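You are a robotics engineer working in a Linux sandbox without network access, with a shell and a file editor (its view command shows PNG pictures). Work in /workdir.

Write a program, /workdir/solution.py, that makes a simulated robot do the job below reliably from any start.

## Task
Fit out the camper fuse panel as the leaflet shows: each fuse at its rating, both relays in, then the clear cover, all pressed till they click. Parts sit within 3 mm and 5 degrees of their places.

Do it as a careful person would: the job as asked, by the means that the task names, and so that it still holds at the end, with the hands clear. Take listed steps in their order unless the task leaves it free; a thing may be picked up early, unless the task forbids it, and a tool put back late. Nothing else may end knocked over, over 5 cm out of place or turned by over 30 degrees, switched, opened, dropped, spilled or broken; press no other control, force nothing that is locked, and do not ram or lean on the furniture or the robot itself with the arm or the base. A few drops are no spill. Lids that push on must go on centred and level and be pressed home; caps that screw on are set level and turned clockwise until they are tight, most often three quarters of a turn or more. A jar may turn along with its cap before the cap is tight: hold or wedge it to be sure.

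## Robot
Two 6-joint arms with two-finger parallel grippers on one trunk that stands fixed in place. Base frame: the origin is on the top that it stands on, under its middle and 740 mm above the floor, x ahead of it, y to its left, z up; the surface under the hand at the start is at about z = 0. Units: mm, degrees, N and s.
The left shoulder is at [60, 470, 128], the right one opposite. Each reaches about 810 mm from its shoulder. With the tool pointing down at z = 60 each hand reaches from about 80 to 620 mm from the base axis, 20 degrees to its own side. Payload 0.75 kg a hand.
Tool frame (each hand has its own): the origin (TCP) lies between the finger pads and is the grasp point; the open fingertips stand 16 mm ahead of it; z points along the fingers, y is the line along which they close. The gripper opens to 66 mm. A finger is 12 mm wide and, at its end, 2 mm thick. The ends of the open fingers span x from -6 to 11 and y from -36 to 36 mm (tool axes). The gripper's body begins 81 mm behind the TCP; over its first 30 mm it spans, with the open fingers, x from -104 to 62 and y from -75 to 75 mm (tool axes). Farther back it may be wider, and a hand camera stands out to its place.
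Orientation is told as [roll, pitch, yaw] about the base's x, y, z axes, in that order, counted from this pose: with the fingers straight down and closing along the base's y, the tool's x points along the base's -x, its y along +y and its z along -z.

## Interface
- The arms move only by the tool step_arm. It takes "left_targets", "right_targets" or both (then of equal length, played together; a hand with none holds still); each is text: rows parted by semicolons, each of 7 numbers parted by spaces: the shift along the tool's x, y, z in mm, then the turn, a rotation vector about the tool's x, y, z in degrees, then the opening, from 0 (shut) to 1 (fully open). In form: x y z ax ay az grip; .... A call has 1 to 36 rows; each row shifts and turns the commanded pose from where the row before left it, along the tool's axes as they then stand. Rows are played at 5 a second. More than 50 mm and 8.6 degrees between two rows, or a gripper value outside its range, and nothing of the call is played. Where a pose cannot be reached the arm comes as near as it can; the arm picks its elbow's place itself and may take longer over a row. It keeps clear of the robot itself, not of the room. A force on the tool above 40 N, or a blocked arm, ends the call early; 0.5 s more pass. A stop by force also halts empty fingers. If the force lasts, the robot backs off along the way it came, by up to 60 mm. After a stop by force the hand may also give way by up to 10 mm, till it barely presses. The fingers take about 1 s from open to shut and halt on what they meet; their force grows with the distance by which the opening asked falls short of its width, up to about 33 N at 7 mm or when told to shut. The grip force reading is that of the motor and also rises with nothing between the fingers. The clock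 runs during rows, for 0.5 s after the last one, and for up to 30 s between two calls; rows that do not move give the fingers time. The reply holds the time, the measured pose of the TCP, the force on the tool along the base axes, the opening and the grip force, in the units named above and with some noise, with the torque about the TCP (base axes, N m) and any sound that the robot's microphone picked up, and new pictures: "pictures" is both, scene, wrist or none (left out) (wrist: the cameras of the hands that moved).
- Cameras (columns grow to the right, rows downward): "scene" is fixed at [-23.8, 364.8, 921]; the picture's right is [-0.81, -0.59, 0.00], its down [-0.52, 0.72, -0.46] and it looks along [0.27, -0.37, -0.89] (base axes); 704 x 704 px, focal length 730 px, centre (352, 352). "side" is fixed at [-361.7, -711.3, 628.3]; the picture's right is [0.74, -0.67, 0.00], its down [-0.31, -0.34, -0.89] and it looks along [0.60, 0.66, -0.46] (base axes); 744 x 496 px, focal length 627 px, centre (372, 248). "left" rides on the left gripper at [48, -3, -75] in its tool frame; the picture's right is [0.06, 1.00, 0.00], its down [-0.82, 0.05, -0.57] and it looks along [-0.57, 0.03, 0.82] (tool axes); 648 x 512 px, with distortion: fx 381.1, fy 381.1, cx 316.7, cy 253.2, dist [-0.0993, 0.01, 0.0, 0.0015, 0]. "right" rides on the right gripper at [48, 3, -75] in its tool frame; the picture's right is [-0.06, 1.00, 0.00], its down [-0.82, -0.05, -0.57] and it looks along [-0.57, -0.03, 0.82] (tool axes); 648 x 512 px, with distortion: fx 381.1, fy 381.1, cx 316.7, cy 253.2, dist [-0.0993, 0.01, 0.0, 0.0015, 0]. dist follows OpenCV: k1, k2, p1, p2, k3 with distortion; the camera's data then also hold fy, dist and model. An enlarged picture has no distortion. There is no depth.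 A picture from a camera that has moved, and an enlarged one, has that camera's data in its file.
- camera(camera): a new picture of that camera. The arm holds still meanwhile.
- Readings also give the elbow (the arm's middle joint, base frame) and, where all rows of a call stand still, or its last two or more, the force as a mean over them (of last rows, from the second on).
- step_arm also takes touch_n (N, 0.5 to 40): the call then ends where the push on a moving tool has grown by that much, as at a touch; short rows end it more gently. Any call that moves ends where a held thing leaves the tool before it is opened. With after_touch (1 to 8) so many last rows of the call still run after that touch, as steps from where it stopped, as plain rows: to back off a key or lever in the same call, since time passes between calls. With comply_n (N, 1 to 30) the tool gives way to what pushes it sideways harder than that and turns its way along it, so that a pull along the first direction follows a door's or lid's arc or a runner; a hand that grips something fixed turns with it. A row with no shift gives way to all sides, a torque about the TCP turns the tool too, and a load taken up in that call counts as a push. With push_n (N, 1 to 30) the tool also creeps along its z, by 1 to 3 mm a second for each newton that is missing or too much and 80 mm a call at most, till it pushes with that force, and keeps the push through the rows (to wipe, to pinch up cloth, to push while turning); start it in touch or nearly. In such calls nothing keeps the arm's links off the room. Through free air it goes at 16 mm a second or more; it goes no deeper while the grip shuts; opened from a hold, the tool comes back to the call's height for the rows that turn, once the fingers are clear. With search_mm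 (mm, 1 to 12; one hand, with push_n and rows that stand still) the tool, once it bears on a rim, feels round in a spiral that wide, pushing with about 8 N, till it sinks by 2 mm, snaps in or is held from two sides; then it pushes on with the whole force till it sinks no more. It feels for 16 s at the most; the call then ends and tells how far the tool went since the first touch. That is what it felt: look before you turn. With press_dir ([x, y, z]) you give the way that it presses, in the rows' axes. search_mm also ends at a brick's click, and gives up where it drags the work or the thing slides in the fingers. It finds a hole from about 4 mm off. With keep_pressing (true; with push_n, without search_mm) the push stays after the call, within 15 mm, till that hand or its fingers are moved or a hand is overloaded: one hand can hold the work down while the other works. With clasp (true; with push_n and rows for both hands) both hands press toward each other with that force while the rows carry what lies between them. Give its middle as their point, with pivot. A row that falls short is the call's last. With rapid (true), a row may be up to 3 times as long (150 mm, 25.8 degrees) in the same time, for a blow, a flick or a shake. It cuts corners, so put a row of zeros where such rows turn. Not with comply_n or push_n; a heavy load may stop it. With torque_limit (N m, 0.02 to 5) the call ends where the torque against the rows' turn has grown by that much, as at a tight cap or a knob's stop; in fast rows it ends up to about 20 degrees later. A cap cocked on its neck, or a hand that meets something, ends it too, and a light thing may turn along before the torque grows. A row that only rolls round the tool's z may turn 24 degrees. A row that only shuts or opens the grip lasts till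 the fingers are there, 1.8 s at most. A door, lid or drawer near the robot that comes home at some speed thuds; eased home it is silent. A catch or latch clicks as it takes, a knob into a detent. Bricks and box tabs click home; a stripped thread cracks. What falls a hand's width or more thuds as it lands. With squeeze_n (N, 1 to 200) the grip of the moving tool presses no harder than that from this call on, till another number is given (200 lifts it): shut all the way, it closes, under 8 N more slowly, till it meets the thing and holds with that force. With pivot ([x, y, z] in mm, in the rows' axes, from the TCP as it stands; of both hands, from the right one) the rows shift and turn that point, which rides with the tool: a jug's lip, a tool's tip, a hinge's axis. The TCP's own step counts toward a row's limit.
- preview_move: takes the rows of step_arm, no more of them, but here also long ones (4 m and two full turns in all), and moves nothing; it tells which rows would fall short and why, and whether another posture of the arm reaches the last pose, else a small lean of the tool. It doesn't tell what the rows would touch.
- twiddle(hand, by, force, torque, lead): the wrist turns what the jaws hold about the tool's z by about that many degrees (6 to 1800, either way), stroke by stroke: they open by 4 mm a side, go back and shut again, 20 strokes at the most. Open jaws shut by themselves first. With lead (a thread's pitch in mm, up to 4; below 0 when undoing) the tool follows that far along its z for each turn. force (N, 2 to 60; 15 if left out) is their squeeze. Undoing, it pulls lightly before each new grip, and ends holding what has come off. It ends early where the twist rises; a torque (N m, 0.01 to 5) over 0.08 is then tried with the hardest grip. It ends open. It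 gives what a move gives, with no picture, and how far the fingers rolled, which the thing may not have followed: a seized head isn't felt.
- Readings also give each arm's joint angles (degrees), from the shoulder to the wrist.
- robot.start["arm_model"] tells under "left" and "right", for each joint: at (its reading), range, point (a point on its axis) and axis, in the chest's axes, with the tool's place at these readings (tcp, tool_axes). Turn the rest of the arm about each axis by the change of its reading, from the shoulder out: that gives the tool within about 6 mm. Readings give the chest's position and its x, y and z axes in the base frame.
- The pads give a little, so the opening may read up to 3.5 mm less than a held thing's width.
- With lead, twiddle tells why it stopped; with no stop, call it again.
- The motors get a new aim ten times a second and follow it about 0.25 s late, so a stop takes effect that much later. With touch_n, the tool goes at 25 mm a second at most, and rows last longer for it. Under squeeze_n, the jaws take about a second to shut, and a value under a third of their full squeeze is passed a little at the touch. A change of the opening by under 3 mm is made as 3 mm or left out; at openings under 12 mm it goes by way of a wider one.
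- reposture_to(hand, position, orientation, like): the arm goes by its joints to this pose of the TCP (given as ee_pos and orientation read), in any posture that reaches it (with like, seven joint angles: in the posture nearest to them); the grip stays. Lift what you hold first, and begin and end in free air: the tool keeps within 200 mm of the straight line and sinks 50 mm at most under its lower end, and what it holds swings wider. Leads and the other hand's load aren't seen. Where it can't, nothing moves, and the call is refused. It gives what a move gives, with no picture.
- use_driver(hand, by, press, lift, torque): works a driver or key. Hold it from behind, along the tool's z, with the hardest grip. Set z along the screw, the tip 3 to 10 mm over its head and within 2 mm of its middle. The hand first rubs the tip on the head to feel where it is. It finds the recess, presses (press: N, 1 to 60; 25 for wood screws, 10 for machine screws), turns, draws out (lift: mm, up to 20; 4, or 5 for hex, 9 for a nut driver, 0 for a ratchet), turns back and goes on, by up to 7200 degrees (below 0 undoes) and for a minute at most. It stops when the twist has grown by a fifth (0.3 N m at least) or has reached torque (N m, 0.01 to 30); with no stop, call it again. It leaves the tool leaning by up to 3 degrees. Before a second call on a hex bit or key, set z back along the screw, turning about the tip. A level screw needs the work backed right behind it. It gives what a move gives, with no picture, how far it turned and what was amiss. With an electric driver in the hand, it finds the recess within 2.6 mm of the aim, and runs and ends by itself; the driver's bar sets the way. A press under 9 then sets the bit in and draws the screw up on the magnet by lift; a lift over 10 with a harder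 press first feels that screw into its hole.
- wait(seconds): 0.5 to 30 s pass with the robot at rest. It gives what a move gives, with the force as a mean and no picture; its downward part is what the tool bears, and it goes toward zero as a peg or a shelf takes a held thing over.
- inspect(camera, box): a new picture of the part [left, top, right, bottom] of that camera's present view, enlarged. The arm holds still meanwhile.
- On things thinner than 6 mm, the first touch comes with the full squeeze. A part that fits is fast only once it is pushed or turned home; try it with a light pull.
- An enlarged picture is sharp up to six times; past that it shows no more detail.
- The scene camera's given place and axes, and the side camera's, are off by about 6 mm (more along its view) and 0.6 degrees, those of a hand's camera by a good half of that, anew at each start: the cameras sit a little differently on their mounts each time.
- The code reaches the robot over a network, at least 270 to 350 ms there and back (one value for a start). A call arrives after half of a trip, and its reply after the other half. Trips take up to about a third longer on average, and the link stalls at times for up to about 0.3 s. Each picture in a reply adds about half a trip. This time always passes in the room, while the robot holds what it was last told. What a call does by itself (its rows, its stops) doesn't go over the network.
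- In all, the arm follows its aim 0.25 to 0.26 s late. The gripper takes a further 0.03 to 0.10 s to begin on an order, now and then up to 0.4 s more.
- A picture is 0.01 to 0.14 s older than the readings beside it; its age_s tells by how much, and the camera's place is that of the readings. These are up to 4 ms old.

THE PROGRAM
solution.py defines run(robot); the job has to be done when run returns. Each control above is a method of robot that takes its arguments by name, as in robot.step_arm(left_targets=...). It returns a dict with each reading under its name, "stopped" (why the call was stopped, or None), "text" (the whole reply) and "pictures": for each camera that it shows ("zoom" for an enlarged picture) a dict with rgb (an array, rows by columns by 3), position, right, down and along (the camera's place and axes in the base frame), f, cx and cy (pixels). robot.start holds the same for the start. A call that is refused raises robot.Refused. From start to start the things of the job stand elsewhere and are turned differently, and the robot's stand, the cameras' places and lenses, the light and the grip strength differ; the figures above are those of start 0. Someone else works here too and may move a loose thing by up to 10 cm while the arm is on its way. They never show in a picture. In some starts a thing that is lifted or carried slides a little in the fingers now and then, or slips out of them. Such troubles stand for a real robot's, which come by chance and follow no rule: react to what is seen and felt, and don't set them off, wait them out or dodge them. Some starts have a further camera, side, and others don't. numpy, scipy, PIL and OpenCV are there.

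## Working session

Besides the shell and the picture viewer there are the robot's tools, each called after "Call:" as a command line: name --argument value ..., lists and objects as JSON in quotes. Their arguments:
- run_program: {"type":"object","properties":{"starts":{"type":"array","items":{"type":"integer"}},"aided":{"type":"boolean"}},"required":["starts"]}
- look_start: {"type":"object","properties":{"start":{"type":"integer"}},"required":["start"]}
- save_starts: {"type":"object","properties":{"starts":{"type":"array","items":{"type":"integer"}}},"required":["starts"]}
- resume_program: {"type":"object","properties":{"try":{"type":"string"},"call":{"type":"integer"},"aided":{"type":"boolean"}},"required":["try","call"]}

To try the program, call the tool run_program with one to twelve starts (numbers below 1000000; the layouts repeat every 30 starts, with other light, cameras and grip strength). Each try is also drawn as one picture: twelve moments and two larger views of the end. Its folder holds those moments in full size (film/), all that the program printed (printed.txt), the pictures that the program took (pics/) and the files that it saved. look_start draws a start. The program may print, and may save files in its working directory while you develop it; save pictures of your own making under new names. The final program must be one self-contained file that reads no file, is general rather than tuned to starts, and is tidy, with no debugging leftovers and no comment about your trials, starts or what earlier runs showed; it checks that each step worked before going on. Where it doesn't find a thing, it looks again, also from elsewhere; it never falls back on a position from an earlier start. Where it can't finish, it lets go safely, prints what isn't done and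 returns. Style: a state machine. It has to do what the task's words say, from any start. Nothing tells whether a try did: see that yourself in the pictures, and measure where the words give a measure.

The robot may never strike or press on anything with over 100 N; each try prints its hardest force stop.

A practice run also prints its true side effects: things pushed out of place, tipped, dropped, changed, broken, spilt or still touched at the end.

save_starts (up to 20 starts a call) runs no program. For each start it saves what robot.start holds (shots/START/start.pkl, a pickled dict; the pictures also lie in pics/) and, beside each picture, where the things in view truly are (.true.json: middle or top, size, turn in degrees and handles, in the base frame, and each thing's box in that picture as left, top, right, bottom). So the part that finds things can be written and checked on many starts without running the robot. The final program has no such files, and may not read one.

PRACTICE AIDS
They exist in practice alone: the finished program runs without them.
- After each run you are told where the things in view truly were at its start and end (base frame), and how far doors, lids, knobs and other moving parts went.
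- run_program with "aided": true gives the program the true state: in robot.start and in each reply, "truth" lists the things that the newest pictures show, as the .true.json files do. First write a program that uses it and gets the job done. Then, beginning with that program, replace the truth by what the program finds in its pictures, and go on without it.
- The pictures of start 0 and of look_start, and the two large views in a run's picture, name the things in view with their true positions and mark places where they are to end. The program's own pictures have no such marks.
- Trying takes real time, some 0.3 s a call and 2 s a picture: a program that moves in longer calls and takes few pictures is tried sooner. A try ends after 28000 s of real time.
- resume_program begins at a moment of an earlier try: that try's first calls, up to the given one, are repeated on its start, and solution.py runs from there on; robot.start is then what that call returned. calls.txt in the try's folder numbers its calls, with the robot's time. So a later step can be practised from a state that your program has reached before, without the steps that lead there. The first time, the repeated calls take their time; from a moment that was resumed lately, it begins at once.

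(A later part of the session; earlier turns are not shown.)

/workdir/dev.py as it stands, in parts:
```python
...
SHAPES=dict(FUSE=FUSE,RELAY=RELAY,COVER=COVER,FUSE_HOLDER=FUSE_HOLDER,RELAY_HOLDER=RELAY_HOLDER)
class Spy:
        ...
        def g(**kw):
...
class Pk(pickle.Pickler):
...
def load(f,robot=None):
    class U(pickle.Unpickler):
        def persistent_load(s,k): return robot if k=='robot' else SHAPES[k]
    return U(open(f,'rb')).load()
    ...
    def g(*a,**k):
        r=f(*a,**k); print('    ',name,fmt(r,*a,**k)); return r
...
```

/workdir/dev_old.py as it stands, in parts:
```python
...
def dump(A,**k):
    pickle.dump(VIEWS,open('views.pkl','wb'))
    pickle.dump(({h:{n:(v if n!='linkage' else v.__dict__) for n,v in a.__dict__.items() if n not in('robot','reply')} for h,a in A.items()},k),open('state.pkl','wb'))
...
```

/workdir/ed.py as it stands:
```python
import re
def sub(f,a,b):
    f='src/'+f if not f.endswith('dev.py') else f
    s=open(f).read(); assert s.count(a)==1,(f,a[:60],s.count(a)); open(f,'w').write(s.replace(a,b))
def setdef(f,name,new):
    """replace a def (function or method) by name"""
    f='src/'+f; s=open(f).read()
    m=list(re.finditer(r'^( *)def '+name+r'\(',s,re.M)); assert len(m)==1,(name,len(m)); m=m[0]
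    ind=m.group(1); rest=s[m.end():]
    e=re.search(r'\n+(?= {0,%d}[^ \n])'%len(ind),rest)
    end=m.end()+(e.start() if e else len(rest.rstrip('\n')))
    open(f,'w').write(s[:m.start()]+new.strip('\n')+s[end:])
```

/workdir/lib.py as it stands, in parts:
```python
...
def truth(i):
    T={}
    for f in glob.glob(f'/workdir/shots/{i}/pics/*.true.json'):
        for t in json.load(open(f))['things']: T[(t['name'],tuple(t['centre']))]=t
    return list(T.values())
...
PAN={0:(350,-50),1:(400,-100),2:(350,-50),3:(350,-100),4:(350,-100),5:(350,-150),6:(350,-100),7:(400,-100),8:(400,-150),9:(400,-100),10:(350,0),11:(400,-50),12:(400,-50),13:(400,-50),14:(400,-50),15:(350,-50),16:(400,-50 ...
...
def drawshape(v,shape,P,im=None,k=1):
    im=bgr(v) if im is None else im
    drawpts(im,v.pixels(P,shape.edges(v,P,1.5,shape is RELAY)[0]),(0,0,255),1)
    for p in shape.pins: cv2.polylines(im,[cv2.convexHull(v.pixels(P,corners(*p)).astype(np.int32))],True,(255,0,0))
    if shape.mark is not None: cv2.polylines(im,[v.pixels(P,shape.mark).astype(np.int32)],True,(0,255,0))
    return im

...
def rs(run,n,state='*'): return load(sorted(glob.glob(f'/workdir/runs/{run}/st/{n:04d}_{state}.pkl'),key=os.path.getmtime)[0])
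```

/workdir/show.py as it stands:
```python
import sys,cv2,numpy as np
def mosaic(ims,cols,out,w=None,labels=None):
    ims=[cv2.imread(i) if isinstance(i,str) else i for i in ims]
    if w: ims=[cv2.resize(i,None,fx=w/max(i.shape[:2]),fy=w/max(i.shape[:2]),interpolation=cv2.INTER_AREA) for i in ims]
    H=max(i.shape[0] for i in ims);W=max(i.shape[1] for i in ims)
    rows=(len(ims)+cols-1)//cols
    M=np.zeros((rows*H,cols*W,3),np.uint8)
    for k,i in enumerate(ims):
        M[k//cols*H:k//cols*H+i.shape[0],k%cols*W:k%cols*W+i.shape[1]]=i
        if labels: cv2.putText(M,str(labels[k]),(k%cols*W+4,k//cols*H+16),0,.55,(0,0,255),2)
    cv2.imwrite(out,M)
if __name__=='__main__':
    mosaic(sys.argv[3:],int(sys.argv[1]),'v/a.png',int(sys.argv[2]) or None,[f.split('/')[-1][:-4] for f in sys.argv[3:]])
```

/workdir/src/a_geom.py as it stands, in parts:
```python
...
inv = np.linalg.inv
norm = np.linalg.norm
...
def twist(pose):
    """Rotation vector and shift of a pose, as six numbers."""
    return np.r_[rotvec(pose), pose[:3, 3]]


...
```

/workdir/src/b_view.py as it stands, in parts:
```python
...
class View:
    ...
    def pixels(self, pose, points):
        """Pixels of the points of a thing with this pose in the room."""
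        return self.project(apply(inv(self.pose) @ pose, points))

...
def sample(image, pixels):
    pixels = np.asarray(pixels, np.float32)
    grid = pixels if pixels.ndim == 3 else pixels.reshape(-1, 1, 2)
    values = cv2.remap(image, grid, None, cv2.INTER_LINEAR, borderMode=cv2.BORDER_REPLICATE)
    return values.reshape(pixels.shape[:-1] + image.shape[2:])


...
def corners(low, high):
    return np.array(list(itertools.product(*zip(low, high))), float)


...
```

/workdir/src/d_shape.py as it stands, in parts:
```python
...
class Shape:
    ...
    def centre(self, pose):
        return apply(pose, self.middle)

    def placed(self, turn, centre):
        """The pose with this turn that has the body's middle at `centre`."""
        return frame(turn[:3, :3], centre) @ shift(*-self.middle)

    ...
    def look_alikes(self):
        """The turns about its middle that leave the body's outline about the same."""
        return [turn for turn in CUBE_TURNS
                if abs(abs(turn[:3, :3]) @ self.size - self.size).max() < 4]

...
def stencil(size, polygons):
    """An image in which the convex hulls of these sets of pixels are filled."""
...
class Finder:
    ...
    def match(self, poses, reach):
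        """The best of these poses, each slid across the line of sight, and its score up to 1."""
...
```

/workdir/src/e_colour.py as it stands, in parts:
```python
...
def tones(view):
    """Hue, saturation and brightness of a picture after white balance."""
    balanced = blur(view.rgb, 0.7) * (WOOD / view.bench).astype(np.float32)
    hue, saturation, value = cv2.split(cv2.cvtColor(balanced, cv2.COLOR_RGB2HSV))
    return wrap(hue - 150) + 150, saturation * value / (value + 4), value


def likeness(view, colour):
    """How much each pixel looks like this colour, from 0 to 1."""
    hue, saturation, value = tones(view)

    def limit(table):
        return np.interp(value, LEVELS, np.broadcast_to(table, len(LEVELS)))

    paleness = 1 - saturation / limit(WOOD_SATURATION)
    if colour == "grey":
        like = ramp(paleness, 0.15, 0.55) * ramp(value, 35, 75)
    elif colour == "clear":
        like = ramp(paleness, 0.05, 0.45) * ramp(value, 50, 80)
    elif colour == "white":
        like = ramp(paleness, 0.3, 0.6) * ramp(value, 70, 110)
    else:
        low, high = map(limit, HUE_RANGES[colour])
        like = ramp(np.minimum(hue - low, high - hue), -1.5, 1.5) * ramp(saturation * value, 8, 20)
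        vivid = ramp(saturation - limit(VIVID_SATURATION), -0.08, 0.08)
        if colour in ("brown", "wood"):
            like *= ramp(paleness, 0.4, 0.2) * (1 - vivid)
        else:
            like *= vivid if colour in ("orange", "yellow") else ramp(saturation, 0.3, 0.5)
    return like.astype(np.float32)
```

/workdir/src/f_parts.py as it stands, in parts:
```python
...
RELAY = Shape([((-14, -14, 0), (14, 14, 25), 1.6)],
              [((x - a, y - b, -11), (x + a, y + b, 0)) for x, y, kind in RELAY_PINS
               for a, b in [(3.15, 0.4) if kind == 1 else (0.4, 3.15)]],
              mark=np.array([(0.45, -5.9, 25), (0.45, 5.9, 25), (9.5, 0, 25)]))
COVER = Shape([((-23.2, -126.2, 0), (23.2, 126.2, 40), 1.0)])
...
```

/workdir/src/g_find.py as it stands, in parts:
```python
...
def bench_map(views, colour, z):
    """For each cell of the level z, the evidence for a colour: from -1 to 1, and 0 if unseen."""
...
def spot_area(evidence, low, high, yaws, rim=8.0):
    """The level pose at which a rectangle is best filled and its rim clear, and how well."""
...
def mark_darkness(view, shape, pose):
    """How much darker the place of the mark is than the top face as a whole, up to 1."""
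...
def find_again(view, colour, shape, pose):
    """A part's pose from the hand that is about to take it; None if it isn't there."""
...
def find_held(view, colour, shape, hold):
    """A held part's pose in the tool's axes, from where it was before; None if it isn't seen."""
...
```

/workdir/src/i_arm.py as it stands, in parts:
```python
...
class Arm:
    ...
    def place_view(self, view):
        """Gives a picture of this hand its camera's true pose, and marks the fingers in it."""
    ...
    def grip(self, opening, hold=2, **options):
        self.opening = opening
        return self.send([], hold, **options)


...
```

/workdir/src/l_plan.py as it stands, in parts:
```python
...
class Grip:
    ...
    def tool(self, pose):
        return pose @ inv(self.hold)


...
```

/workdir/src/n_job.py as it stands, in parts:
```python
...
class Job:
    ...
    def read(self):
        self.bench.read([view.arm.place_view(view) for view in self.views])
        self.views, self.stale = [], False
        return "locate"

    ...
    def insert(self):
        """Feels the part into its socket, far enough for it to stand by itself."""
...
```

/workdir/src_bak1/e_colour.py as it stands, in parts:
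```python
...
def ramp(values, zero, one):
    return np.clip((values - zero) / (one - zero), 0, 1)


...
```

View /workdir/v/a.png

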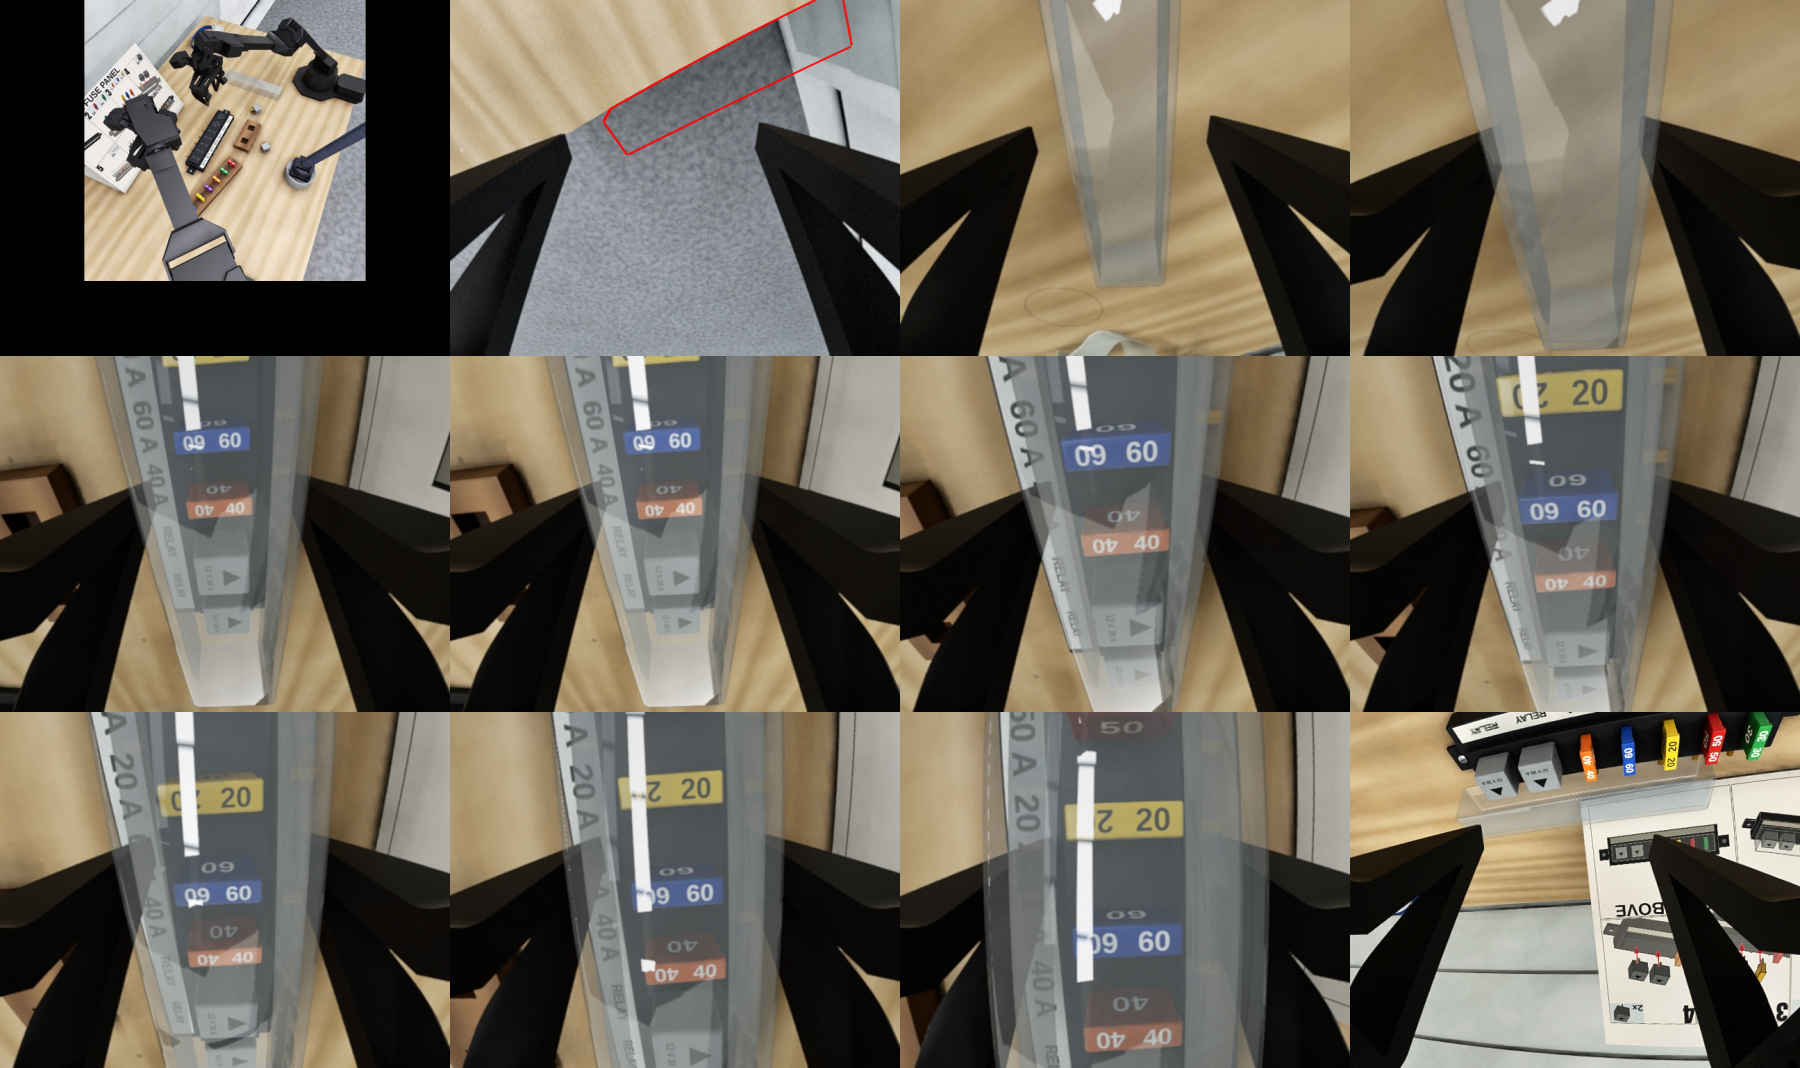

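```bash
cd /workdir && for r in 032_start0 032_start1 032_start3 033_start4 033_start6 033_start7 033_start12; do echo == $r; f=runs/$r/log.txt; [ -f $f ] || f=runs/$r/printed.txt; sed -n '/pick cover/,$p' $f | grep -v 'find_cover\|find_again\|next_part\|finish' | cut -c1-130 | head -24; done; grep -h leaflet runs/03[23]*/log.txt | cut -c1-50
```

```text
== 032_start0
[449] t=931 pick cover right
     find_held v458 q=0.93 w=46.8 [ 0.29  0.26 -0.18  0.43 -0.94 -1.46]
[459] t=953 carry cover right
     find_held v460 q=0.79 w=46.8 [-0.35 -0.05 -0.    0.01  2.75 -0.11]
     find_held v463 q=0.94 w=46.8 [-0.06 -0.08 -0.12  0.19 -2.97  0.33]
[463] t=969 insert cover right
     panel here v464 None
     touch 7 [0.36 0.47 0.59] F [1.7 3.2 3. ] rot [ 0.22 -0.36 -0.  ]
   !! 472 step ['the right tool went : [0.3, 0.6, -6.3]', 'stopped in row 3 (right hand): it sank and bears again, or is held from
     find_held v473 q=0.68 w=46.8 [-0.91  1.09 -0.13 -0.36 -1.05  4.07]
     SEEK [-0.17  0.45 -0.27  0.96  0.51  0.4 ] tip [0.96 0.5  0.4 ]
       f2 [  1.22   1.33 -11.35] [-4.1 -6.7 -3.1] lead [ 0.   -0.24 -0.06  0.16 -0.11 -0.15] rot [ 0.64 -0.54 -0.14]
[476] t=998 press cover right
     touch 10 [ 0.44 -0.43  0.44] F [3.6 4.2 9.7] rot [ 0.57 -0.41 -0.05]
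       F14 [-0.38 -0.9   0.03] [ 4.1  5.8 11.9] lead [ 0.09  1.09  0.81  0.04  0.37 -0.06] rot [ 0.67 -0.4   0.06]
       F20 [-0.4  -1.   -0.27] [ 1.6  1.7 16.3] lead [-0.    2.02  1.11 -0.1  -0.19 -0.02] rot [ 0.68 -0.39  0.16]
   !! 491 step ['heard: snap']
       F23 [ 0.15 -0.67 -1.07] [ 2.8  5.6 21.4] lead [-0.14  2.73  1.29  0.02  0.09 -0.18] rot [ 0.78 -0.6   0.16]
       F22 [ 0.15 -0.67 -1.07] [ 3.3  3.9 24.9] lead [-0.09  2.93  1.25  0.02 -0.   -0.16] rot [ 0.78 -0.6   0.16]
     PRESS height -0.07339879968659346 clicks 1
       f0 [ 0.3  -0.84 -0.78] [-3.3 -2.4  5.6] lead [-0.04  0.75 -0.17  0.04 -0.1  -0.04] rot [ 0.88 -0.49  0.17]
== 032_start1
[486] t=975 pick cover right
     find_held v495 q=0.88 w=46.8 [ 0.24 -0.03  0.27 -0.05 -1.03 -2.25]
[496] t=997 carry cover right
     find_held v497 q=0.82 w=46.8 [-0.12 -0.7   0.02  0.37  0.18  0.02]
     find_held v500 q=0.94 w=46.8 [ 0.25  1.03 -0.05 -0.51 -0.56  0.1 ]
[500] t=1012 insert cover right
     panel here v501 None
     touch 6 [-0.7   0.07 -0.66] F [2.  2.  2.6] rot [ 0.23 -0.11  0.14]
   !! 508 step ['the right tool went : [0.4, 0.4, -7.2]', 'stopped in row 3 (right hand): it sank and bears again, or is held from
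     find_held v509 q=0.66 w=46.8 [-1.35  0.79 -0.76 -0.07 -1.14  4.45]
     SEEK [-0.31  0.52 -0.31  0.35 -0.21 -0.29] tip [ 0.35 -0.21 -0.29]
       f2 [  0.23   0.85 -12.52] [3.4 2.7 2. ] lead [ 0.01 -0.3  -0.18 -0.18 -0.04  0.26] rot [ 0.94 -0.27  0.55]
[512] t=1038 press cover right
     touch 7 [0.53 0.14 0.36] F [3.9 4.1 7.3] rot [ 0.65 -0.66 -0.01]
       F14 [0.33 0.14 0.26] [ 3.1  4.7 13.1] lead [ 0.11  1.56  0.36 -0.1   0.1   0.08] rot [ 0.65 -0.66 -0.01]
       F20 [0.23 0.02 0.05] [ 2.4  3.4 16.8] lead [ 0.12  2.28  0.69 -0.1  -0.02  0.05] rot [ 0.55 -0.67 -0.01]
   !! 524 step ['heard: snap']
       F23 [ 0.33 -0.28 -0.95] [ 1.1  1.9 21.7] lead [ 0.17  2.93  0.82 -0.17  0.15  0.14] rot [ 0.55 -0.67 -0.01]
       F22 [ 0.33 -0.31 -0.96] [-3.2 -3.9 20.7] lead [ 0.21  2.97  0.89  0.02 -0.2   0.05] rot [ 0.45 -0.67 -0.01]
     PRESS height 0.040941440832028775 clicks 1
       f0 [ 0.33 -0.21 -0.86] [-4.8 -6.1  3.1] lead [ 0.18  0.95 -0.15 -0.06 -0.03  0.09] rot [ 0.45 -0.67 -0.01]
== 032_start3
[497] t=1080 pick cover right
     find_held v503 q=0.94 w=46.8 [ 0.17 -0.14  0.45  0.38 -1.3   0.51]
[504] t=1099 carry cover right
     find_held v505 q=0.71 w=46.8 [-0.56  0.02  0.   -0.02 -8.04 -0.46]
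     find_held v508 q=0.91 w=46.8 [ 0.47 -0.   -0.12  0.09  6.9   0.43]
[508] t=1112 insert cover right
     panel here v509 None
     touch 6 [ 0.17 -0.07  1.1 ] F [ 0.7 -0.5  2.5] rot [ 0.14 -0.41 -0.05]
   !! 516 step ['the right tool went : [-0.5, 1.3, -6.0]', 'stopped in row 3 (right hand): it sank and bears again, or is held fro
     find_held v517 q=0.63 w=46.8 [-0.96  0.03 -0.57  0.19 -0.29  3.96]
     SEEK [-0.38 -0.85 -0.36  0.47  1.81  0.55] tip [0.47 1.81 0.55]
       f2 [  0.34   1.94 -11.11] [-4.  -3.5 -2.8] lead [-0.03 -0.2  -0.27 -0.1   0.21  0.1 ] rot [ 0.57 -0.88  0.12]
[520] t=1138 press cover right
     touch 12 [ 0.33 -0.13  0.01] F [2.2 1.3 7. ] rot [ 1.25 -0.97  0.  ]
       F14 [-0.1  -0.63 -0.48] [ 2.8  3.5 12.5] lead [ 0.11  1.38  0.87 -0.18  0.32  0.07] rot [ 1.24 -0.87  0.  ]
   !! 536 step ['heard: snap']
       F20 [-0.08 -0.63 -1.29] [ 4.5  3.5 17.2] lead [ 0.07  2.14  1.03 -0.05  0.26  0.07] rot [ 1.25 -0.97  0.1 ]
       F22 [-0.05 -0.63 -1.39] [ 3.3  5.2 23.8] lead [-0.07  2.73  1.11 -0.03  0.17 -0.04] rot [ 1.26 -1.07  0.1 ]
     PRESS height -0.3927287023730557 clicks 1
       f0 [-0.08 -0.83 -0.99] [-5.2 -6.2 -1.2] lead [ 0.02  0.81 -0.16 -0.18 -0.    0.09] rot [ 1.25 -0.97  0.1 ]
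== 033_start4
[458] t=988 pick cover right
     find_held v464 q=0.82 w=46.9 [ 0.09 -0.95 -0.04  0.46 -2.39 -0.78]
[465] t=1008 carry cover right
     find_held v466 q=0.65 w=46.9 [-0.59  0.5   0.08 -0.23  2.62  0.01]
     find_held v469 q=0.70 w=46.9 [-0.54  0.25  0.05 -0.46 -0.44 -1.12]
[469] t=1022 insert cover right
     panel here v470 None
     touch 8 [-0.56 -0.02 -2.06] F [4.1 6.5 0.4] rot [ 0.78 -0.45  0.47]
   !! 479 step ['the right tool went : [0.7, 2.5, -5.0]', 'heard: snap', 'stopped in row 3 (right hand): it sank and bears again, 
     find_held v480 q=0.68 w=46.9 [-1.88  1.12 -0.37 -0.53 -2.41  3.15]
     SEEK [0.61 0.31 0.22 0.37 1.64 0.72] tip [0.36 1.64 0.72]
       f2 [  0.84   4.19 -10.43] [4.7 7.4 7. ] lead [ 0.06  0.33  0.41  0.01  0.2  -0.25] rot [ 2.49 -0.7   0.57]
[483] t=1048 press cover right
     touch 8 [-0.27 -0.02 -1.06] F [1.6 3.2 5.6] rot [ 0.66 -0.6   0.13]
       F22 [-0.24 -0.14 -1.16] [-0.1 -1.5 13. ] lead [ 0.2   2.09  0.98 -0.08  0.21  0.02] rot [ 0.57 -0.7   0.22]
     PRESS height -0.16107559190740517 clicks 1
       f0 [-0.24 -0.04 -1.16] [2.7 2.9 7.6] lead [ 0.13  0.93  0.33 -0.13  0.07  0.02] rot [ 0.57 -0.7   0.22]
== 033_start6
[388] t=773 pick cover right
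     find_held v397 q=0.95 w=46.8 [-0.36 -0.22 -0.2   0.05 -1.37 -1.61]
[398] t=795 carry cover right
     find_held v399 q=0.76 w=46.8 [-0.24 -0.73  0.03  0.38 -0.56 -0.01]
     find_held v402 q=0.87 w=46.8 [ 0.11  1.03 -0.13 -0.44 -0.22  0.04]
[402] t=810 insert cover right
     panel here v403 None
     touch 6 [-0.08  0.52  1.49] F [0.9 2.8 2.9] rot [-0.12 -0.88  0.33]
   !! 410 step ['the right tool went : [0.3, 1.3, -5.8]', 'stopped in row 3 (right hand): it sank and bears again, or is held from
     find_held v411 q=0.62 w=46.8 [-0.78  0.11 -0.3   0.26  1.13  3.15]
     SEEK [-0.71 -0.57 -0.5  -0.35  2.68  0.04] tip [-0.35  2.68  0.04]
       f2 [ -0.84   0.99 -10.82] [ 0.  -0.1 -1.2] lead [ 0.04 -0.26 -0.26 -0.21 -0.06  0.32] rot [-0.03 -0.57 -0.3 ]
[414] t=843 press cover right
     touch 9 [ 0.13 -0.28  0.3 ] F [3.7 5.4 9.8] rot [ 0.97 -0.75 -0.05]
       F14 [ 0.13 -0.28  0.2 ] [ 1.   1.9 11.9] lead [ 0.17  1.3   0.38 -0.17  0.06  0.18] rot [ 0.97 -0.75 -0.05]
       F20 [ 0.26 -0.25  0.01] [ 4.5  5.4 20.2] lead [ 0.2   2.11  0.64 -0.15  0.28  0.17] rot [ 1.07 -0.86 -0.05]
       F23 [ 0.27 -0.26 -0.29] [ 4.8  5.7 20.6] lead [ 0.21  2.46  0.68 -0.13  0.17  0.07] rot [ 1.07 -0.85 -0.15]
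   !! 429 step ['heard: snap']
       F25 [ 0.27 -0.35 -0.79] [ 2.6  1.5 29.4] lead [ 0.37  3.    0.72  0.13 -0.12  0.17] rot [ 1.07 -0.85 -0.15]
       F22 [ 0.27 -0.35 -0.79] [-1.8 -4.8 18.3] lead [ 0.32  2.41  0.3  -0.1   0.09  0.17] rot [ 1.07 -0.85 -0.15]
     PRESS height 0.21186485440340874 clicks 1
       f0 [1.49 1.26 0.03] [-6.8 -9.1 -1.4] lead [ 0.19  0.5  -0.08 -0.16 -0.16  0.26] rot [ 1.17 -0.96 -0.05]
== 033_start7
[435] t=900 pick cover right
     find_held v444 q=0.91 w=46.9 [ 0.37 -0.02  0.31  0.32 -1.18 -2.08]
[445] t=922 carry cover right
     find_held v446 q=0.98 w=46.9 [-0.1  -0.08 -0.    0.06  0.35  0.09]
     find_held v449 q=0.96 w=46.9 [-0.17  0.62 -0.09 -0.27  0.06  0.07]
[449] t=932 insert cover right
     panel here v450 None
     touch 5 [-0.92  0.52  0.77] F [0.7 2.6 2. ] rot [-0.   -0.27 -0.07]
   !! 456 step ['the right tool went : [0.3, -0.5, -1.2]', 'heard: snap', 'stopped in row 3 (right hand): it sank and bears again,
     find_held v457 q=0.65 w=46.9 [-0.45  0.77 -0.04 -0.34 -0.84  0.66]
     SEEK [ 0.16  0.01 -0.24  0.94 -0.14 -0.6 ] tip [ 0.94 -0.14 -0.6 ]
       f2 [ 1.28  0.71 -9.25] [-0.3 -0.7 -0.4] lead [ 0.02  0.13  0.05  0.4   0.17 -0.04] rot [ 0.61 -0.76 -0.2 ]
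[460] t=950 press cover right
     touch 6 [ 0.4  -1.06  0.36] F [3.  2.4 3.2] rot [ 0.18 -0.41  0.14]
       F22 [-0.36 -1.88 -1.26] [ 5.4  4.  20.7] lead [ 0.05  2.18  1.1   0.06  0.02 -0.11] rot [ 0.07 -0.21  0.14]
     PRESS height -0.25545262203950614 clicks 1
       f0 [-0.46 -1.78 -1.15] [-5.1 -4.9 -1.2] lead [-0.07  0.37 -0.08  0.11 -0.12 -0.16] rot [ 0.07 -0.21  0.14]
== 033_start12
[439] t=897 pick cover right
     find_held v448 q=0.89 w=46.8 [ 0.4  -0.    0.4   0.26 -1.15 -1.84]
[449] t=919 carry cover right
     find_held v450 q=0.86 w=46.8 [-0.29  0.27  0.   -0.15  1.39  0.07]
     find_held v453 q=0.92 w=46.8 [ 0.28 -0.14 -0.15  0.14 -2.38  0.14]
[453] t=932 insert cover right
     panel here v454 None
     touch 5 [-0.16  0.31 -1.85] F [4.4 3.8 3.4] rot [-0.01 -0.01 -0.14]
   !! 460 step ['the right tool went : [0.6, -0.5, -5.1]', 'stopped in row 3 (right hand): it sank and bears again, or is held fro
     find_held v461 q=0.72 w=46.8 [-0.81  0.83 -0.61 -0.35 -0.48  2.94]
     SEEK [ 0.12  0.25 -0.22  0.9  -0.52  0.44] tip [ 0.89 -0.53  0.44]
       f2 [  1.37   0.   -10.38] [1.3 1.7 2. ] lead [ 0.02  0.04  0.09  0.06  0.04 -0.04] rot [ 0.92 -0.6   0.39]
[464] t=960 press cover right
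     touch 9 [-0.79 -0.01 -0.26] F [-1.  -1.5  5.8] rot [ 0.53 -0.51  0.2 ]
       F14 [-0.96 -0.08 -0.36] [ 7.4  8.9 15.8] lead [-0.09  1.49  0.49  0.06  0.49 -0.06] rot [ 0.63 -0.61  0.19]
       F20 [-0.96 -0.31 -0.46] [-5.2 -4.8 12. ] lead [-0.15  2.11  0.69  0.08  0.11 -0.05] rot [ 0.53 -0.61  0.19]
   !! 478 step ['heard: snap']
       F23 [-1.27 -0.32 -1.66] [ 6.5  7.6 25.8] lead [-0.06  3.09  1.11  0.07  0.37  0.04] rot [ 0.53 -0.61  0.29]
       F22 [-1.3  -0.45 -1.56] [-6.6 -6.4 15.5] lead [-0.14  2.83  1.02 -0.04 -0.2   0.  ] rot [ 0.43 -0.51  0.29]
     PRESS height -0.5592208070400346 clicks 1
       f0 [-1.21 -0.51 -1.35] [-4.2 -4.7  3.6] lead [ 0.01  1.2   0.11 -0.03  0.18  0.02] rot [ 0.53 -0.51  0.29]
     leaflet None holders [array([  0. , 225. , -2
     leaflet [  3.   573.87 127.55] holders [array
     leaflet [  3.   573.87 132.55] holders [array
     leaflet [  3.   573.87 130.05] holders [array
     leaflet [ -3.   628.87  79.95] holders [array
     leaflet [ -3.   498.87 -62.55] holders [array
     leaflet [ -3.   498.87 -62.55] holders [array
     leaflet [ 12.   571.89 -22.44] holders [array
     leaflet [  9.   597.81  -9.9 ] holders [array
     leaflet [  6.   585.97 -52.41] holders [array
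     leaflet [  6.   585.97 -52.41] holders [array
     leaflet [  9.   585.31   5.1 ] holders [array
     leaflet [  9.   585.31   7.6 ] holders [array
     leaflet [  9.   585.31   5.1 ] holders [array
     leaflet [  9.   585.31   7.6 ] holders [array
```

```bash
cd /workdir && cat > t36.py <<'E'
from lib import *
ims=[];L=[]
for f in sorted(glob.glob('runs/03[23]_*/st/00*_read.pkl')):
    j,_=load(f); b=j.bench
    views=[v.arm.place_view(v) for v in j.views]
    w0=bench_map(views,'white',0)
    b.read(views)
    clear=bench_map(views,'clear',20)
    s,p=spot_area(clear,COVER.low[:2],COVER.high[:2],range(0,180,3))
    sl=spot_area(w0, np.array([0, -212]), np.array([30, 212]), range(-42, 43, 3))
    print(f,round(s,2),twist(p)[2:5],'leaflet',round(sl[0],2),twist(sl[1])[2:5])
    im=np.dstack([(clear+1)*127,(b.wood+1)*60,(w0+1)*127]).astype(np.uint8)[::-1,::-1]
    ims.append(np.ascontiguousarray(im)); L.append(f.split('/')[1][4:])
mosaic(ims,4,'v/a.png',488,L)
E
python t36.py; python - <<'E'
import sys; sys.path.insert(0,'/workdir')
from lib import *
for i in range(30):
    T=truth(i); g=lambda n:[t for t in T if n in t['name']][0]
    print(i,PAN[i],g('cover')['centre'],g('cover')['yaw'],g('leaflet')['centre'],g('leaflet')['yaw'],sorted({t['name'] for t in T if not any(k in t['name'] for k in('fuse','relay','leaflet','cover'))}))
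E
```

```text
runs/032_start0/st/0040_read.pkl 0.67 [ 129.   335.  -372.5] leaflet 0.6 [-15.  472.5  32.5]
runs/032_start0/st/0061_read.pkl 0.71 [ 132.   332.5 -375. ] leaflet 0.61 [-15.  472.5  35. ]
runs/032_start1/st/0037_read.pkl 0.67 [ 144.   412.5 -392.5] leaflet 0.56 [  3.  472.5  82.5]
runs/032_start3/st/0039_read.pkl 0.73 [  96.   440.  -397.5] leaflet 0.6 [ 12.  477.5 -65. ]
runs/032_start4/st/0038_read.pkl 0.68 [ 102.   367.5 -342.5] leaflet 0.57 [ -3.  402.5 -57.5]
runs/033_start10/st/0039_read.pkl 0.65 [  90.   412.5 -707.5] leaflet 0.25 [  0. 520. 105.]
runs/033_start11/st/0039_read.pkl 0.66 [  60.   392.5 -340. ] leaflet 0.62 [  3.  477.5 122.5]
runs/033_start12/st/0039_read.pkl 0.52 [  99.   480.  -307.5] leaflet 0.57 [ -3.  532.5  85. ]
runs/033_start4/st/0038_read.pkl 0.68 [ 102.   357.5 -345. ] leaflet 0.57 [ -3.  402.5 -57.5]
runs/033_start5/st/0039_read.pkl 0.69 [   6.   472.5 -452.5] leaflet 0.55 [ 12.  477.5 -42.5]
runs/033_start6/st/0039_read.pkl 0.69 [ 129.  395. -405.] leaflet 0.56 [  9.  502.5 -25. ]
runs/033_start7/st/0039_read.pkl 0.66 [  66.  400. -365.] leaflet 0.56 [  6.  490.  -62.5]
runs/033_start8/st/0035_read.pkl 0.71 [ 150.   365.  -492.5] leaflet 0.6 [  9. 490. -10.]
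0 (350, -50) [339.0, -370.0, 20.0] -139.0 [569.0, 12.0, 133.0] -104.0 []
1 (400, -100) [407.0, -389.0, 20.0] -126.0 [567.0, 83.0, 133.0] -87.0 []
2 (350, -50) [364.0, -304.0, 20.0] 11.0 [589.0, -21.0, 133.0] -87.0 ['padlock']
3 (350, -100) [428.0, -399.0, 20.0] 5.0 [572.0, -43.0, 133.0] -77.0 []
4 (350, -100) [358.0, -346.0, 20.0] 12.0 [499.0, -60.0, 133.0] -92.0 []
5 (350, -150) [463.0, -442.0, 20.0] 96.0 [567.0, -15.0, 133.0] -76.0 []
6 (350, -100) [384.0, -402.0, 20.0] -142.0 [589.0, -8.0, 133.0] -80.0 []
7 (400, -100) [389.0, -368.0, 20.0] 156.0 [583.0, -53.0, 133.0] -85.0 []
8 (400, -150) [366.0, -480.0, 20.0] 59.0 [584.0, 13.0, 133.0] -81.0 []
9 (400, -100) [439.0, -407.0, 20.0] -89.0 [622.0, -70.0, 133.0] -82.0 []
10 (350, 0) [306.0, -320.0, 20.0] 0.0 [614.0, 108.0, 133.0] -88.0 []
11 (400, -50) [372.0, -347.0, 20.0] 150.0 [572.0, 117.0, 133.0] -88.0 []
12 (400, -50) [478.0, -305.0, 20.0] -170.0 [626.0, 81.0, 133.0] -93.0 []
13 (400, -50) [492.0, -367.0, 20.0] -19.0 [602.0, 63.0, 133.0] -99.0 []
14 (400, -50) [365.0, -294.0, 20.0] 1.0 [610.0, 16.0, 133.0] -97.0 []
15 (350, -50) [319.0, -329.0, 20.0] 3.0 [506.0, -26.0, 133.0] -84.0 []
16 (400, -50) [344.0, -401.0, 20.0] -28.0 [616.0, -99.0, 133.0] -88.0 []
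17 (400, 0) [357.0, -319.0, 20.0] 163.0 [609.0, 56.0, 133.0] -103.0 []
18 (400, -100) [284.0, -422.0, 20.0] -93.0 [632.0, 60.0, 133.0] -77.0 []
19 (350, -50) [435.0, -378.0, 20.0] 164.0 [541.0, -37.0, 133.0] -86.0 []
20 (400, 0) [387.0, -332.0, 20.0] 148.0 [570.0, 11.0, 133.0] -94.0 []
21 (400, -50) [454.0, -341.0, 20.0] 150.0 [642.0, -20.0, 133.0] -83.0 []
22 (400, -50) [419.0, -310.0, 20.0] -37.0 [584.0, 48.0, 133.0] -99.0 []
23 (400, -150) [364.0, -367.0, 20.0] -176.0 [621.0, -233.0, 133.0] -90.0 []
24 (400, -100) [433.0, -383.0, 20.0] -110.0 [669.0, -21.0, 133.0] -89.0 []
25 (400, -50) [373.0, -380.0, 20.0] -103.0 [553.0, 61.0, 133.0] -90.0 []
26 (400, 0) [319.0, -326.0, 20.0] -66.0 [635.0, 141.0, 133.0] -98.0 []
27 (400, 0) [408.0, -285.0, 20.0] 141.0 [618.0, 47.0, 133.0] -86.0 []
28 (400, -100) [328.0, -338.0, 20.0] 9.0 [585.0, 14.0, 133.0] -99.0 []
29 (400, -50) [486.0, -368.0, 20.0] -160.0 [633.0, 51.0, 133.0] -91.0 []
```

View /workdir/v/a.png

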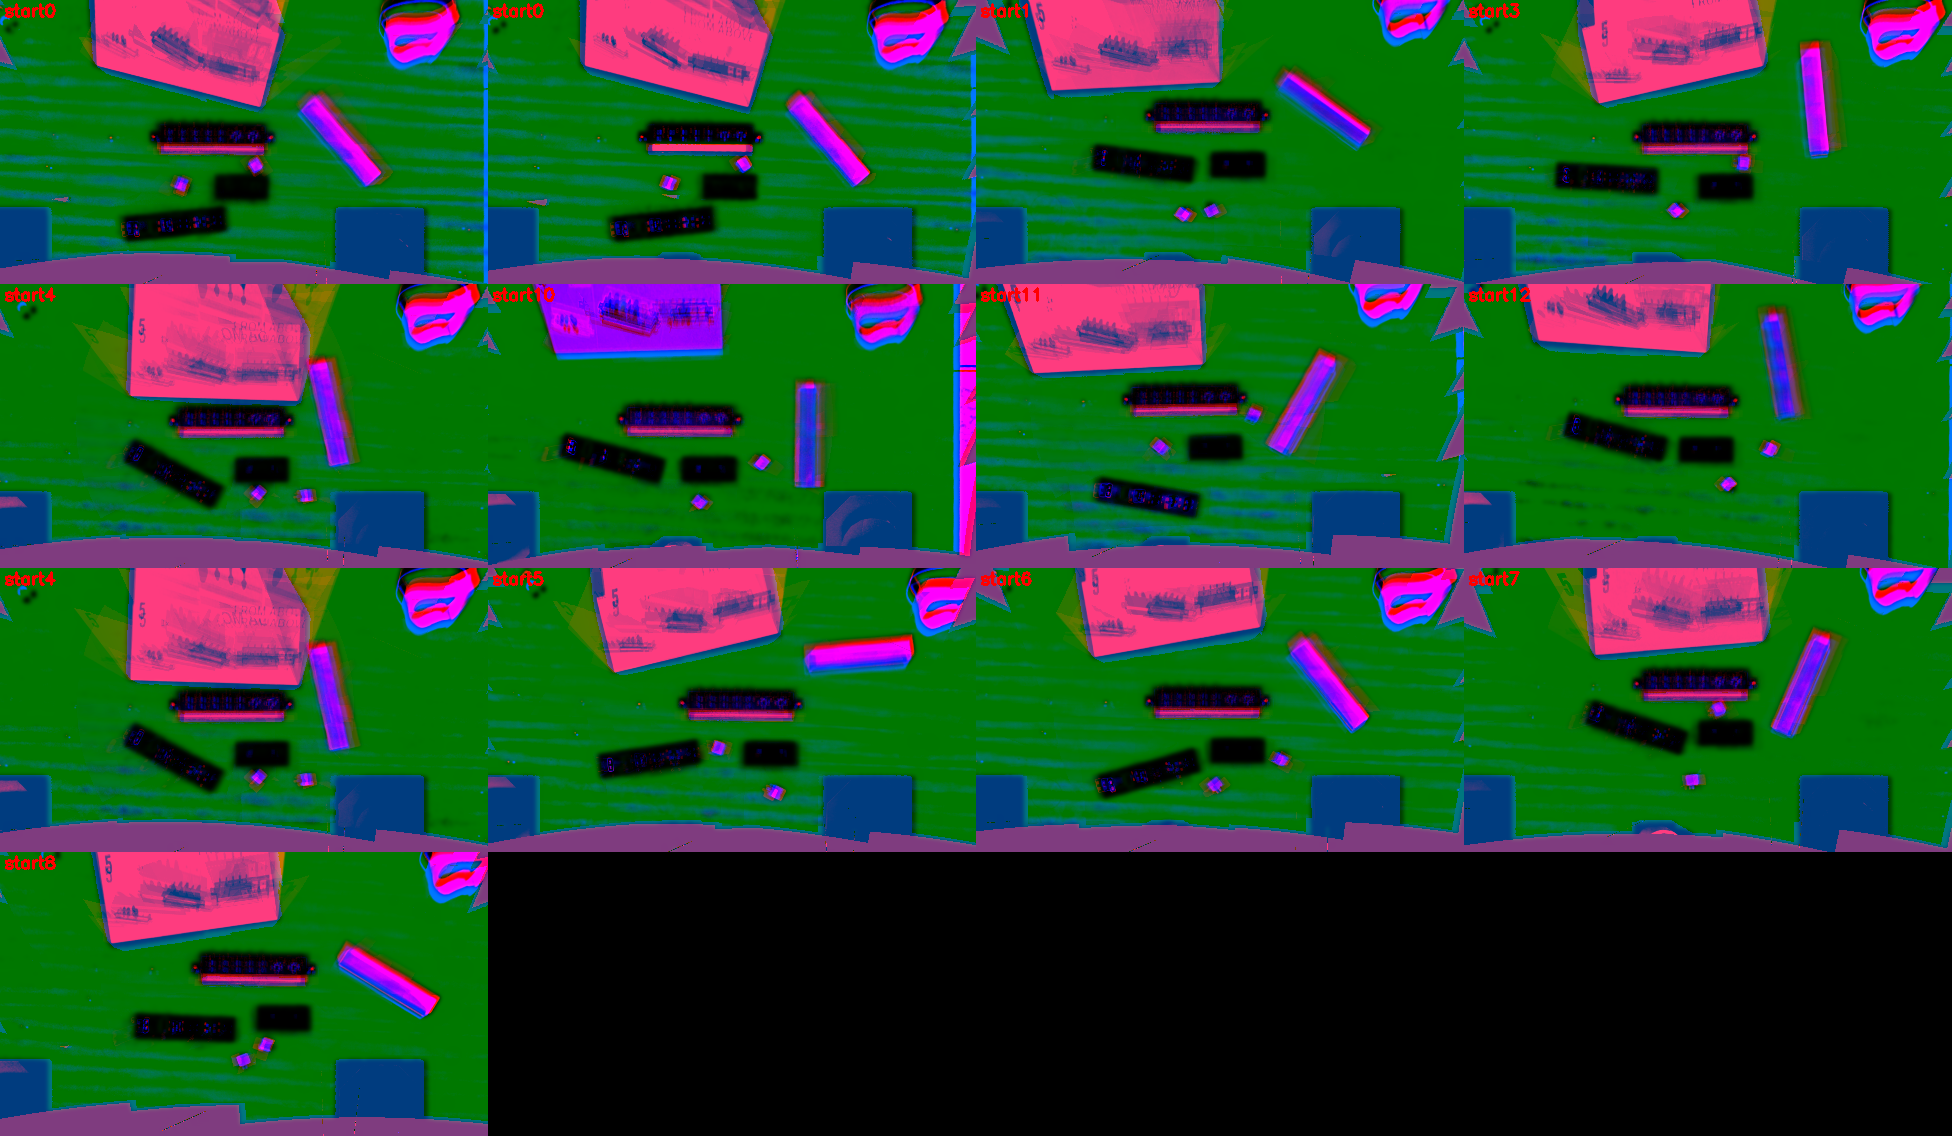

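```bash
cd /workdir && cp -r src src_bak2 && cat > reg.py <<'E'
"""dataset of finder calls: (kind, run, view number, colour, shape name, prior pose/hold, extra)"""
from lib import *
import re
def dataset(runs):
    out=[]
    for r in runs:
        f=f'runs/{r}/log.txt' if os.path.exists(f'runs/{r}/log.txt') else f'runs/{r}/printed.txt'
        lines=open(f).read().split('\n'); states=[(i,int(m[1]),m[2]) for i,l in enumerate(lines) for m in [re.match(r'\[(\d+)\] t=\d+ (\w+)',l)] if m]
        for k,(i,n,s) in enumerate(states[:-1]):
            body=lines[i+1:states[k+1][0]]
            calls=[(m[1],int(m[2]),l) for l in body for m in [re.match(r'\s+(find_part|find_again|find_held) v(\d+)',l)] if m]
            if not calls: continue
            try: j,_=rs(r,n,s); j2,_=rs(r,*states[k+1][1:])
            except Exception as e: continue
            p=j.part; sh=[a for a,b in SHAPES.items() if b is p.shape][0]
            for kind,vn,l in calls:
                if kind=='find_part': out.append((kind,r,vn,p.colour,sh,p.pose,(n,j2.part.pose)))
                elif kind=='find_again': out.append((kind,r,vn,p.colour,sh,p.pose,None))
                elif j2.grip is not None and l is calls[-1][2]: out.append((kind,r,vn,p.colour,sh,j2.grip.hold,None))
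                elif j.grip is not None: out.append((kind,r,vn,p.colour,sh,j.grip.hold,None))
    return out
if __name__=='__main__':
    D=dataset([os.path.basename(x) for a in sys.argv[1:] for x in sorted(glob.glob(f'runs/{a}_*'))])
    pickle.dump(D,open('reg.pkl','wb')); print(collections.Counter((d[0],d[4]) for d in D))
E
ls runs | tail -40 | tr '\n' ' '; time python reg.py 029 030 031 032 033; nproc
```

```text
010_start15 011_start15 012_start15 013_start15 014_start15 015_start2 015_start22 015_start48 015_start57 015_start9 016_start15 017_start15 017_start2 018_start2 019_start2 020_start2 021_start2 022_start2 023_start2 024_start15 024_start9 025_start15 026_start15 027_start15 028_start15 029_start15 030_start15 031_start15 032_start0 032_start1 032_start3 032_start4 033_start10 033_start11 033_start12 033_start4 033_start5 033_start6 033_start7 033_start8 Counter({('find_held', 'FUSE'): 233, ('find_held', 'RELAY'): 181, ('find_part', 'FUSE'): 78, ('find_again', 'FUSE'): 76, ('find_part', 'RELAY'): 67, ('find_again', 'RELAY'): 55, ('find_held', 'COVER'): 37, ('find_again', 'COVER'): 30})
2
real	0m25.486s
user	0m24.529s
sys	0m0.619s
```

```bash
cd /workdir && cat > t37.py <<'E'
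from reg import *
D=pickle.load(open('reg.pkl','rb'))
out=[]
for kind,r,vn,colour,sh,P,ex in D:
    if sh!='RELAY': continue
    v=rv(r,vn)
    if kind=='find_part':
        pose=ex[1]
        if pose is None or abs(pose-P).max()<1e-6: continue
    elif kind=='find_again':
        pose=find_again(v,colour,RELAY,P)
    else:
        h=find_held(copy.deepcopy(v),colour,RELAY,P); pose=None if h is None else v.tool@h
    if pose is not None: out.append((kind,r,vn,pose))
pickle.dump(out,open('rel.pkl','wb')); print(len(out))
E
time python t37.py
python - <<'E'
from ed import *
sub('e_colour.py','''    else:
        low, high = map''','''    elif colour == "brass":
        like = ramp(paleness, -0.2, -0.5) * ramp(np.minimum(hue - 20, 62 - hue), 0, 4) * ramp(value, 15, 35)
    else:
        low, high = map''')
E
cat > t38.py <<'E'
from reg import *
def scores(view,pose,shape=RELAY):
    value = tones(view)[2]
    body = stencil(view.size, [view.pixels(pose, shape.points)])
    metal = likeness(view,'brass')
    evidence = (2 * metal - 1) * (view.hidden == 0) * (value<245)
    ppm=view.focal[0]/norm(shape.centre(pose)-view.pose[:3,3])
    def agreement(guess):
        eye = (inv(guess) @ view.pose)[:3, 3]
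        pins = stencil(view.size, [view.pixels(guess, corners(*pin)) for pin in shape.pins])
        score = evidence[(pins > 0) & ((body == 0) | (eye[2] < 0))].sum()
        if guess[2, 2] > 0.9: score = max(score, 0.0)
        m=0
        if shape.mark is not None and eye[2] > shape.high[2]:
            area = cv2.contourArea(view.pixels(guess, shape.mark).astype(np.float32))
            b=sample(metal,view.pixels(guess,np.vstack([shape.mark,shape.mark.mean(0)]))).mean()
            m= 3 * area * (2 * ramp(mark_darkness(view, shape, guess), 0.15, 0.45)*(1-b) - 1)
        return score/ppm**2,m/ppm**2
    G=[shape.placed(pose @ turn, shape.centre(pose)) for turn in shape.look_alikes()]
    S=np.array([agreement(g) for g in G]); i=[k for k,g in enumerate(G) if abs(g-pose).max()<1e-3][0]
    return G,S,i
if __name__=='__main__':
  ims=[];L=[]
  for kind,r,vn,pose in pickle.load(open('rel.pkl','rb')):
    v=rv(r,vn); G,S,i=scores(v,pose); T=S.sum(1); cur=T[i]; T[i]=-1e9; k=T.argmax()
    if cur-T[k]<15: 
        print(kind,r,vn,S[i],S[k],'same axis' if G[k][:3,2]@pose[:3,2]>.9 else 'OTHER')
        if cur<T[k]-5: ims.append(drawshape(v,RELAY,pose)); L.append(f'{r[:3]}_{r[9:]} {vn}')
  mosaic(ims[:30],6,'v/a.png',320,L)
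E
time python t38.py
```

```text
299
find_held 032_start1 389 [-5.4   0.56] [-6.01  0.39] same axis
find_held 032_start1 391 [-130.1    0. ] [-15.35   0.  ] OTHER
find_held 032_start1 394 [61.38  0.  ] [51.15  0.  ] same axis
find_held 032_start1 397 [38.88  0.  ] [52.43  0.  ] same axis
find_part 032_start1 411 [124.33   0.  ] [202.64   0.  ] same axis
find_part 032_start3 299 [ 17.41 -79.32] [31.49 80.66] same axis
find_part 032_start4 346 [-101.65   38.3 ] [-35.05 -35.77] same axis
find_part 032_start4 393 [-91.68  37.16] [-29.89 -34.7 ] same axis
find_part 032_start4 419 [-87.36  37.45] [-29.31 -34.95] same axis
find_part 032_start4 442 [-99.04  39.38] [-33.82 -36.78] same axis
find_part 032_start4 466 [-87.16  37.78] [-27.43 -35.28] same axis
find_part 032_start4 489 [-100.1    37.66] [-35.82 -35.17] same axis
find_part 032_start4 514 [-93.98  38.24] [-32.19 -35.7 ] same axis
find_part 032_start4 536 [-89.91  37.14] [-30.67 -34.65] same axis
find_part 032_start4 587 [-97.23  37.63] [-33.75 -35.13] same axis
find_held 033_start11 378 [ 0.   -1.18] [ 0.   -3.12] same axis
find_part 033_start12 284 [48.02  0.  ] [86.39  0.  ] same axis
find_held 033_start12 371 [-118.2    -4.32] [-14.68   0.  ] OTHER
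find_held 033_start12 373 [-27.78   0.  ] [-12.59   0.  ] OTHER
find_held 033_start12 375 [-23.89   0.  ] [-12.89   0.  ] OTHER
find_held 033_start4 265 [-193.17    0.  ] [-6.56  0.  ] OTHER
find_part 033_start4 377 [-94.38  37.16] [-29.28 -34.71] same axis
find_part 033_start7 293 [15.16  0.  ] [15.63  0.  ] same axis
find_held 033_start7 398 [-4.16  0.  ] [-2.33  0.  ] same axis
find_held 033_start7 400 [1.22 0.  ] [1.95 0.  ] same axis
find_held 033_start7 403 [63.63  0.2 ] [78.8  -0.98] same axis
find_held 033_start7 413 [ 32.7  -12.33] [11.13 -0.95] same axis
find_part 033_start8 290 [-34.96  -8.17] [203.8   0. ] OTHER
find_again 033_start8 292 [ -0.22 -48.78] [153.48   0.  ] OTHER
find_held 033_start8 296 [   0.   -158.82] [20.79  0.  ] OTHER
find_held 033_start8 298 [   0.   -214.75] [29.32  0.  ] OTHER
find_held 033_start8 301 [   0.  -216.4] [19.72  0.  ] OTHER
find_held 033_start8 311 [   0.   -207.85] [43.17  0.  ] OTHER
find_part 033_start8 412 [   0.   -191.81] [0. 0.] OTHER
find_part 033_start8 414 [  0.   -75.92] [  0.  -77.3] same axis
find_part 033_start8 416 [   0.   -166.33] [  0.   313.38] OTHER
find_part 033_start8 440 [  0.   147.16] [  0.   566.48] OTHER
find_part 033_start8 442 [    0.   -1064.44] [0. 0.] OTHER
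find_part 033_start8 444 [   0.   -983.91] [0. 0.] OTHER
find_part 033_start8 474 [   0.   -533.85] [0. 0.] OTHER
find_part 033_start8 476 [   0.   -412.05] [0. 0.] OTHER
real	0m17.548s
user	0m16.724s
sys	0m0.919s

real	0m13.747s
user	0m13.490s
sys	0m0.638s
```

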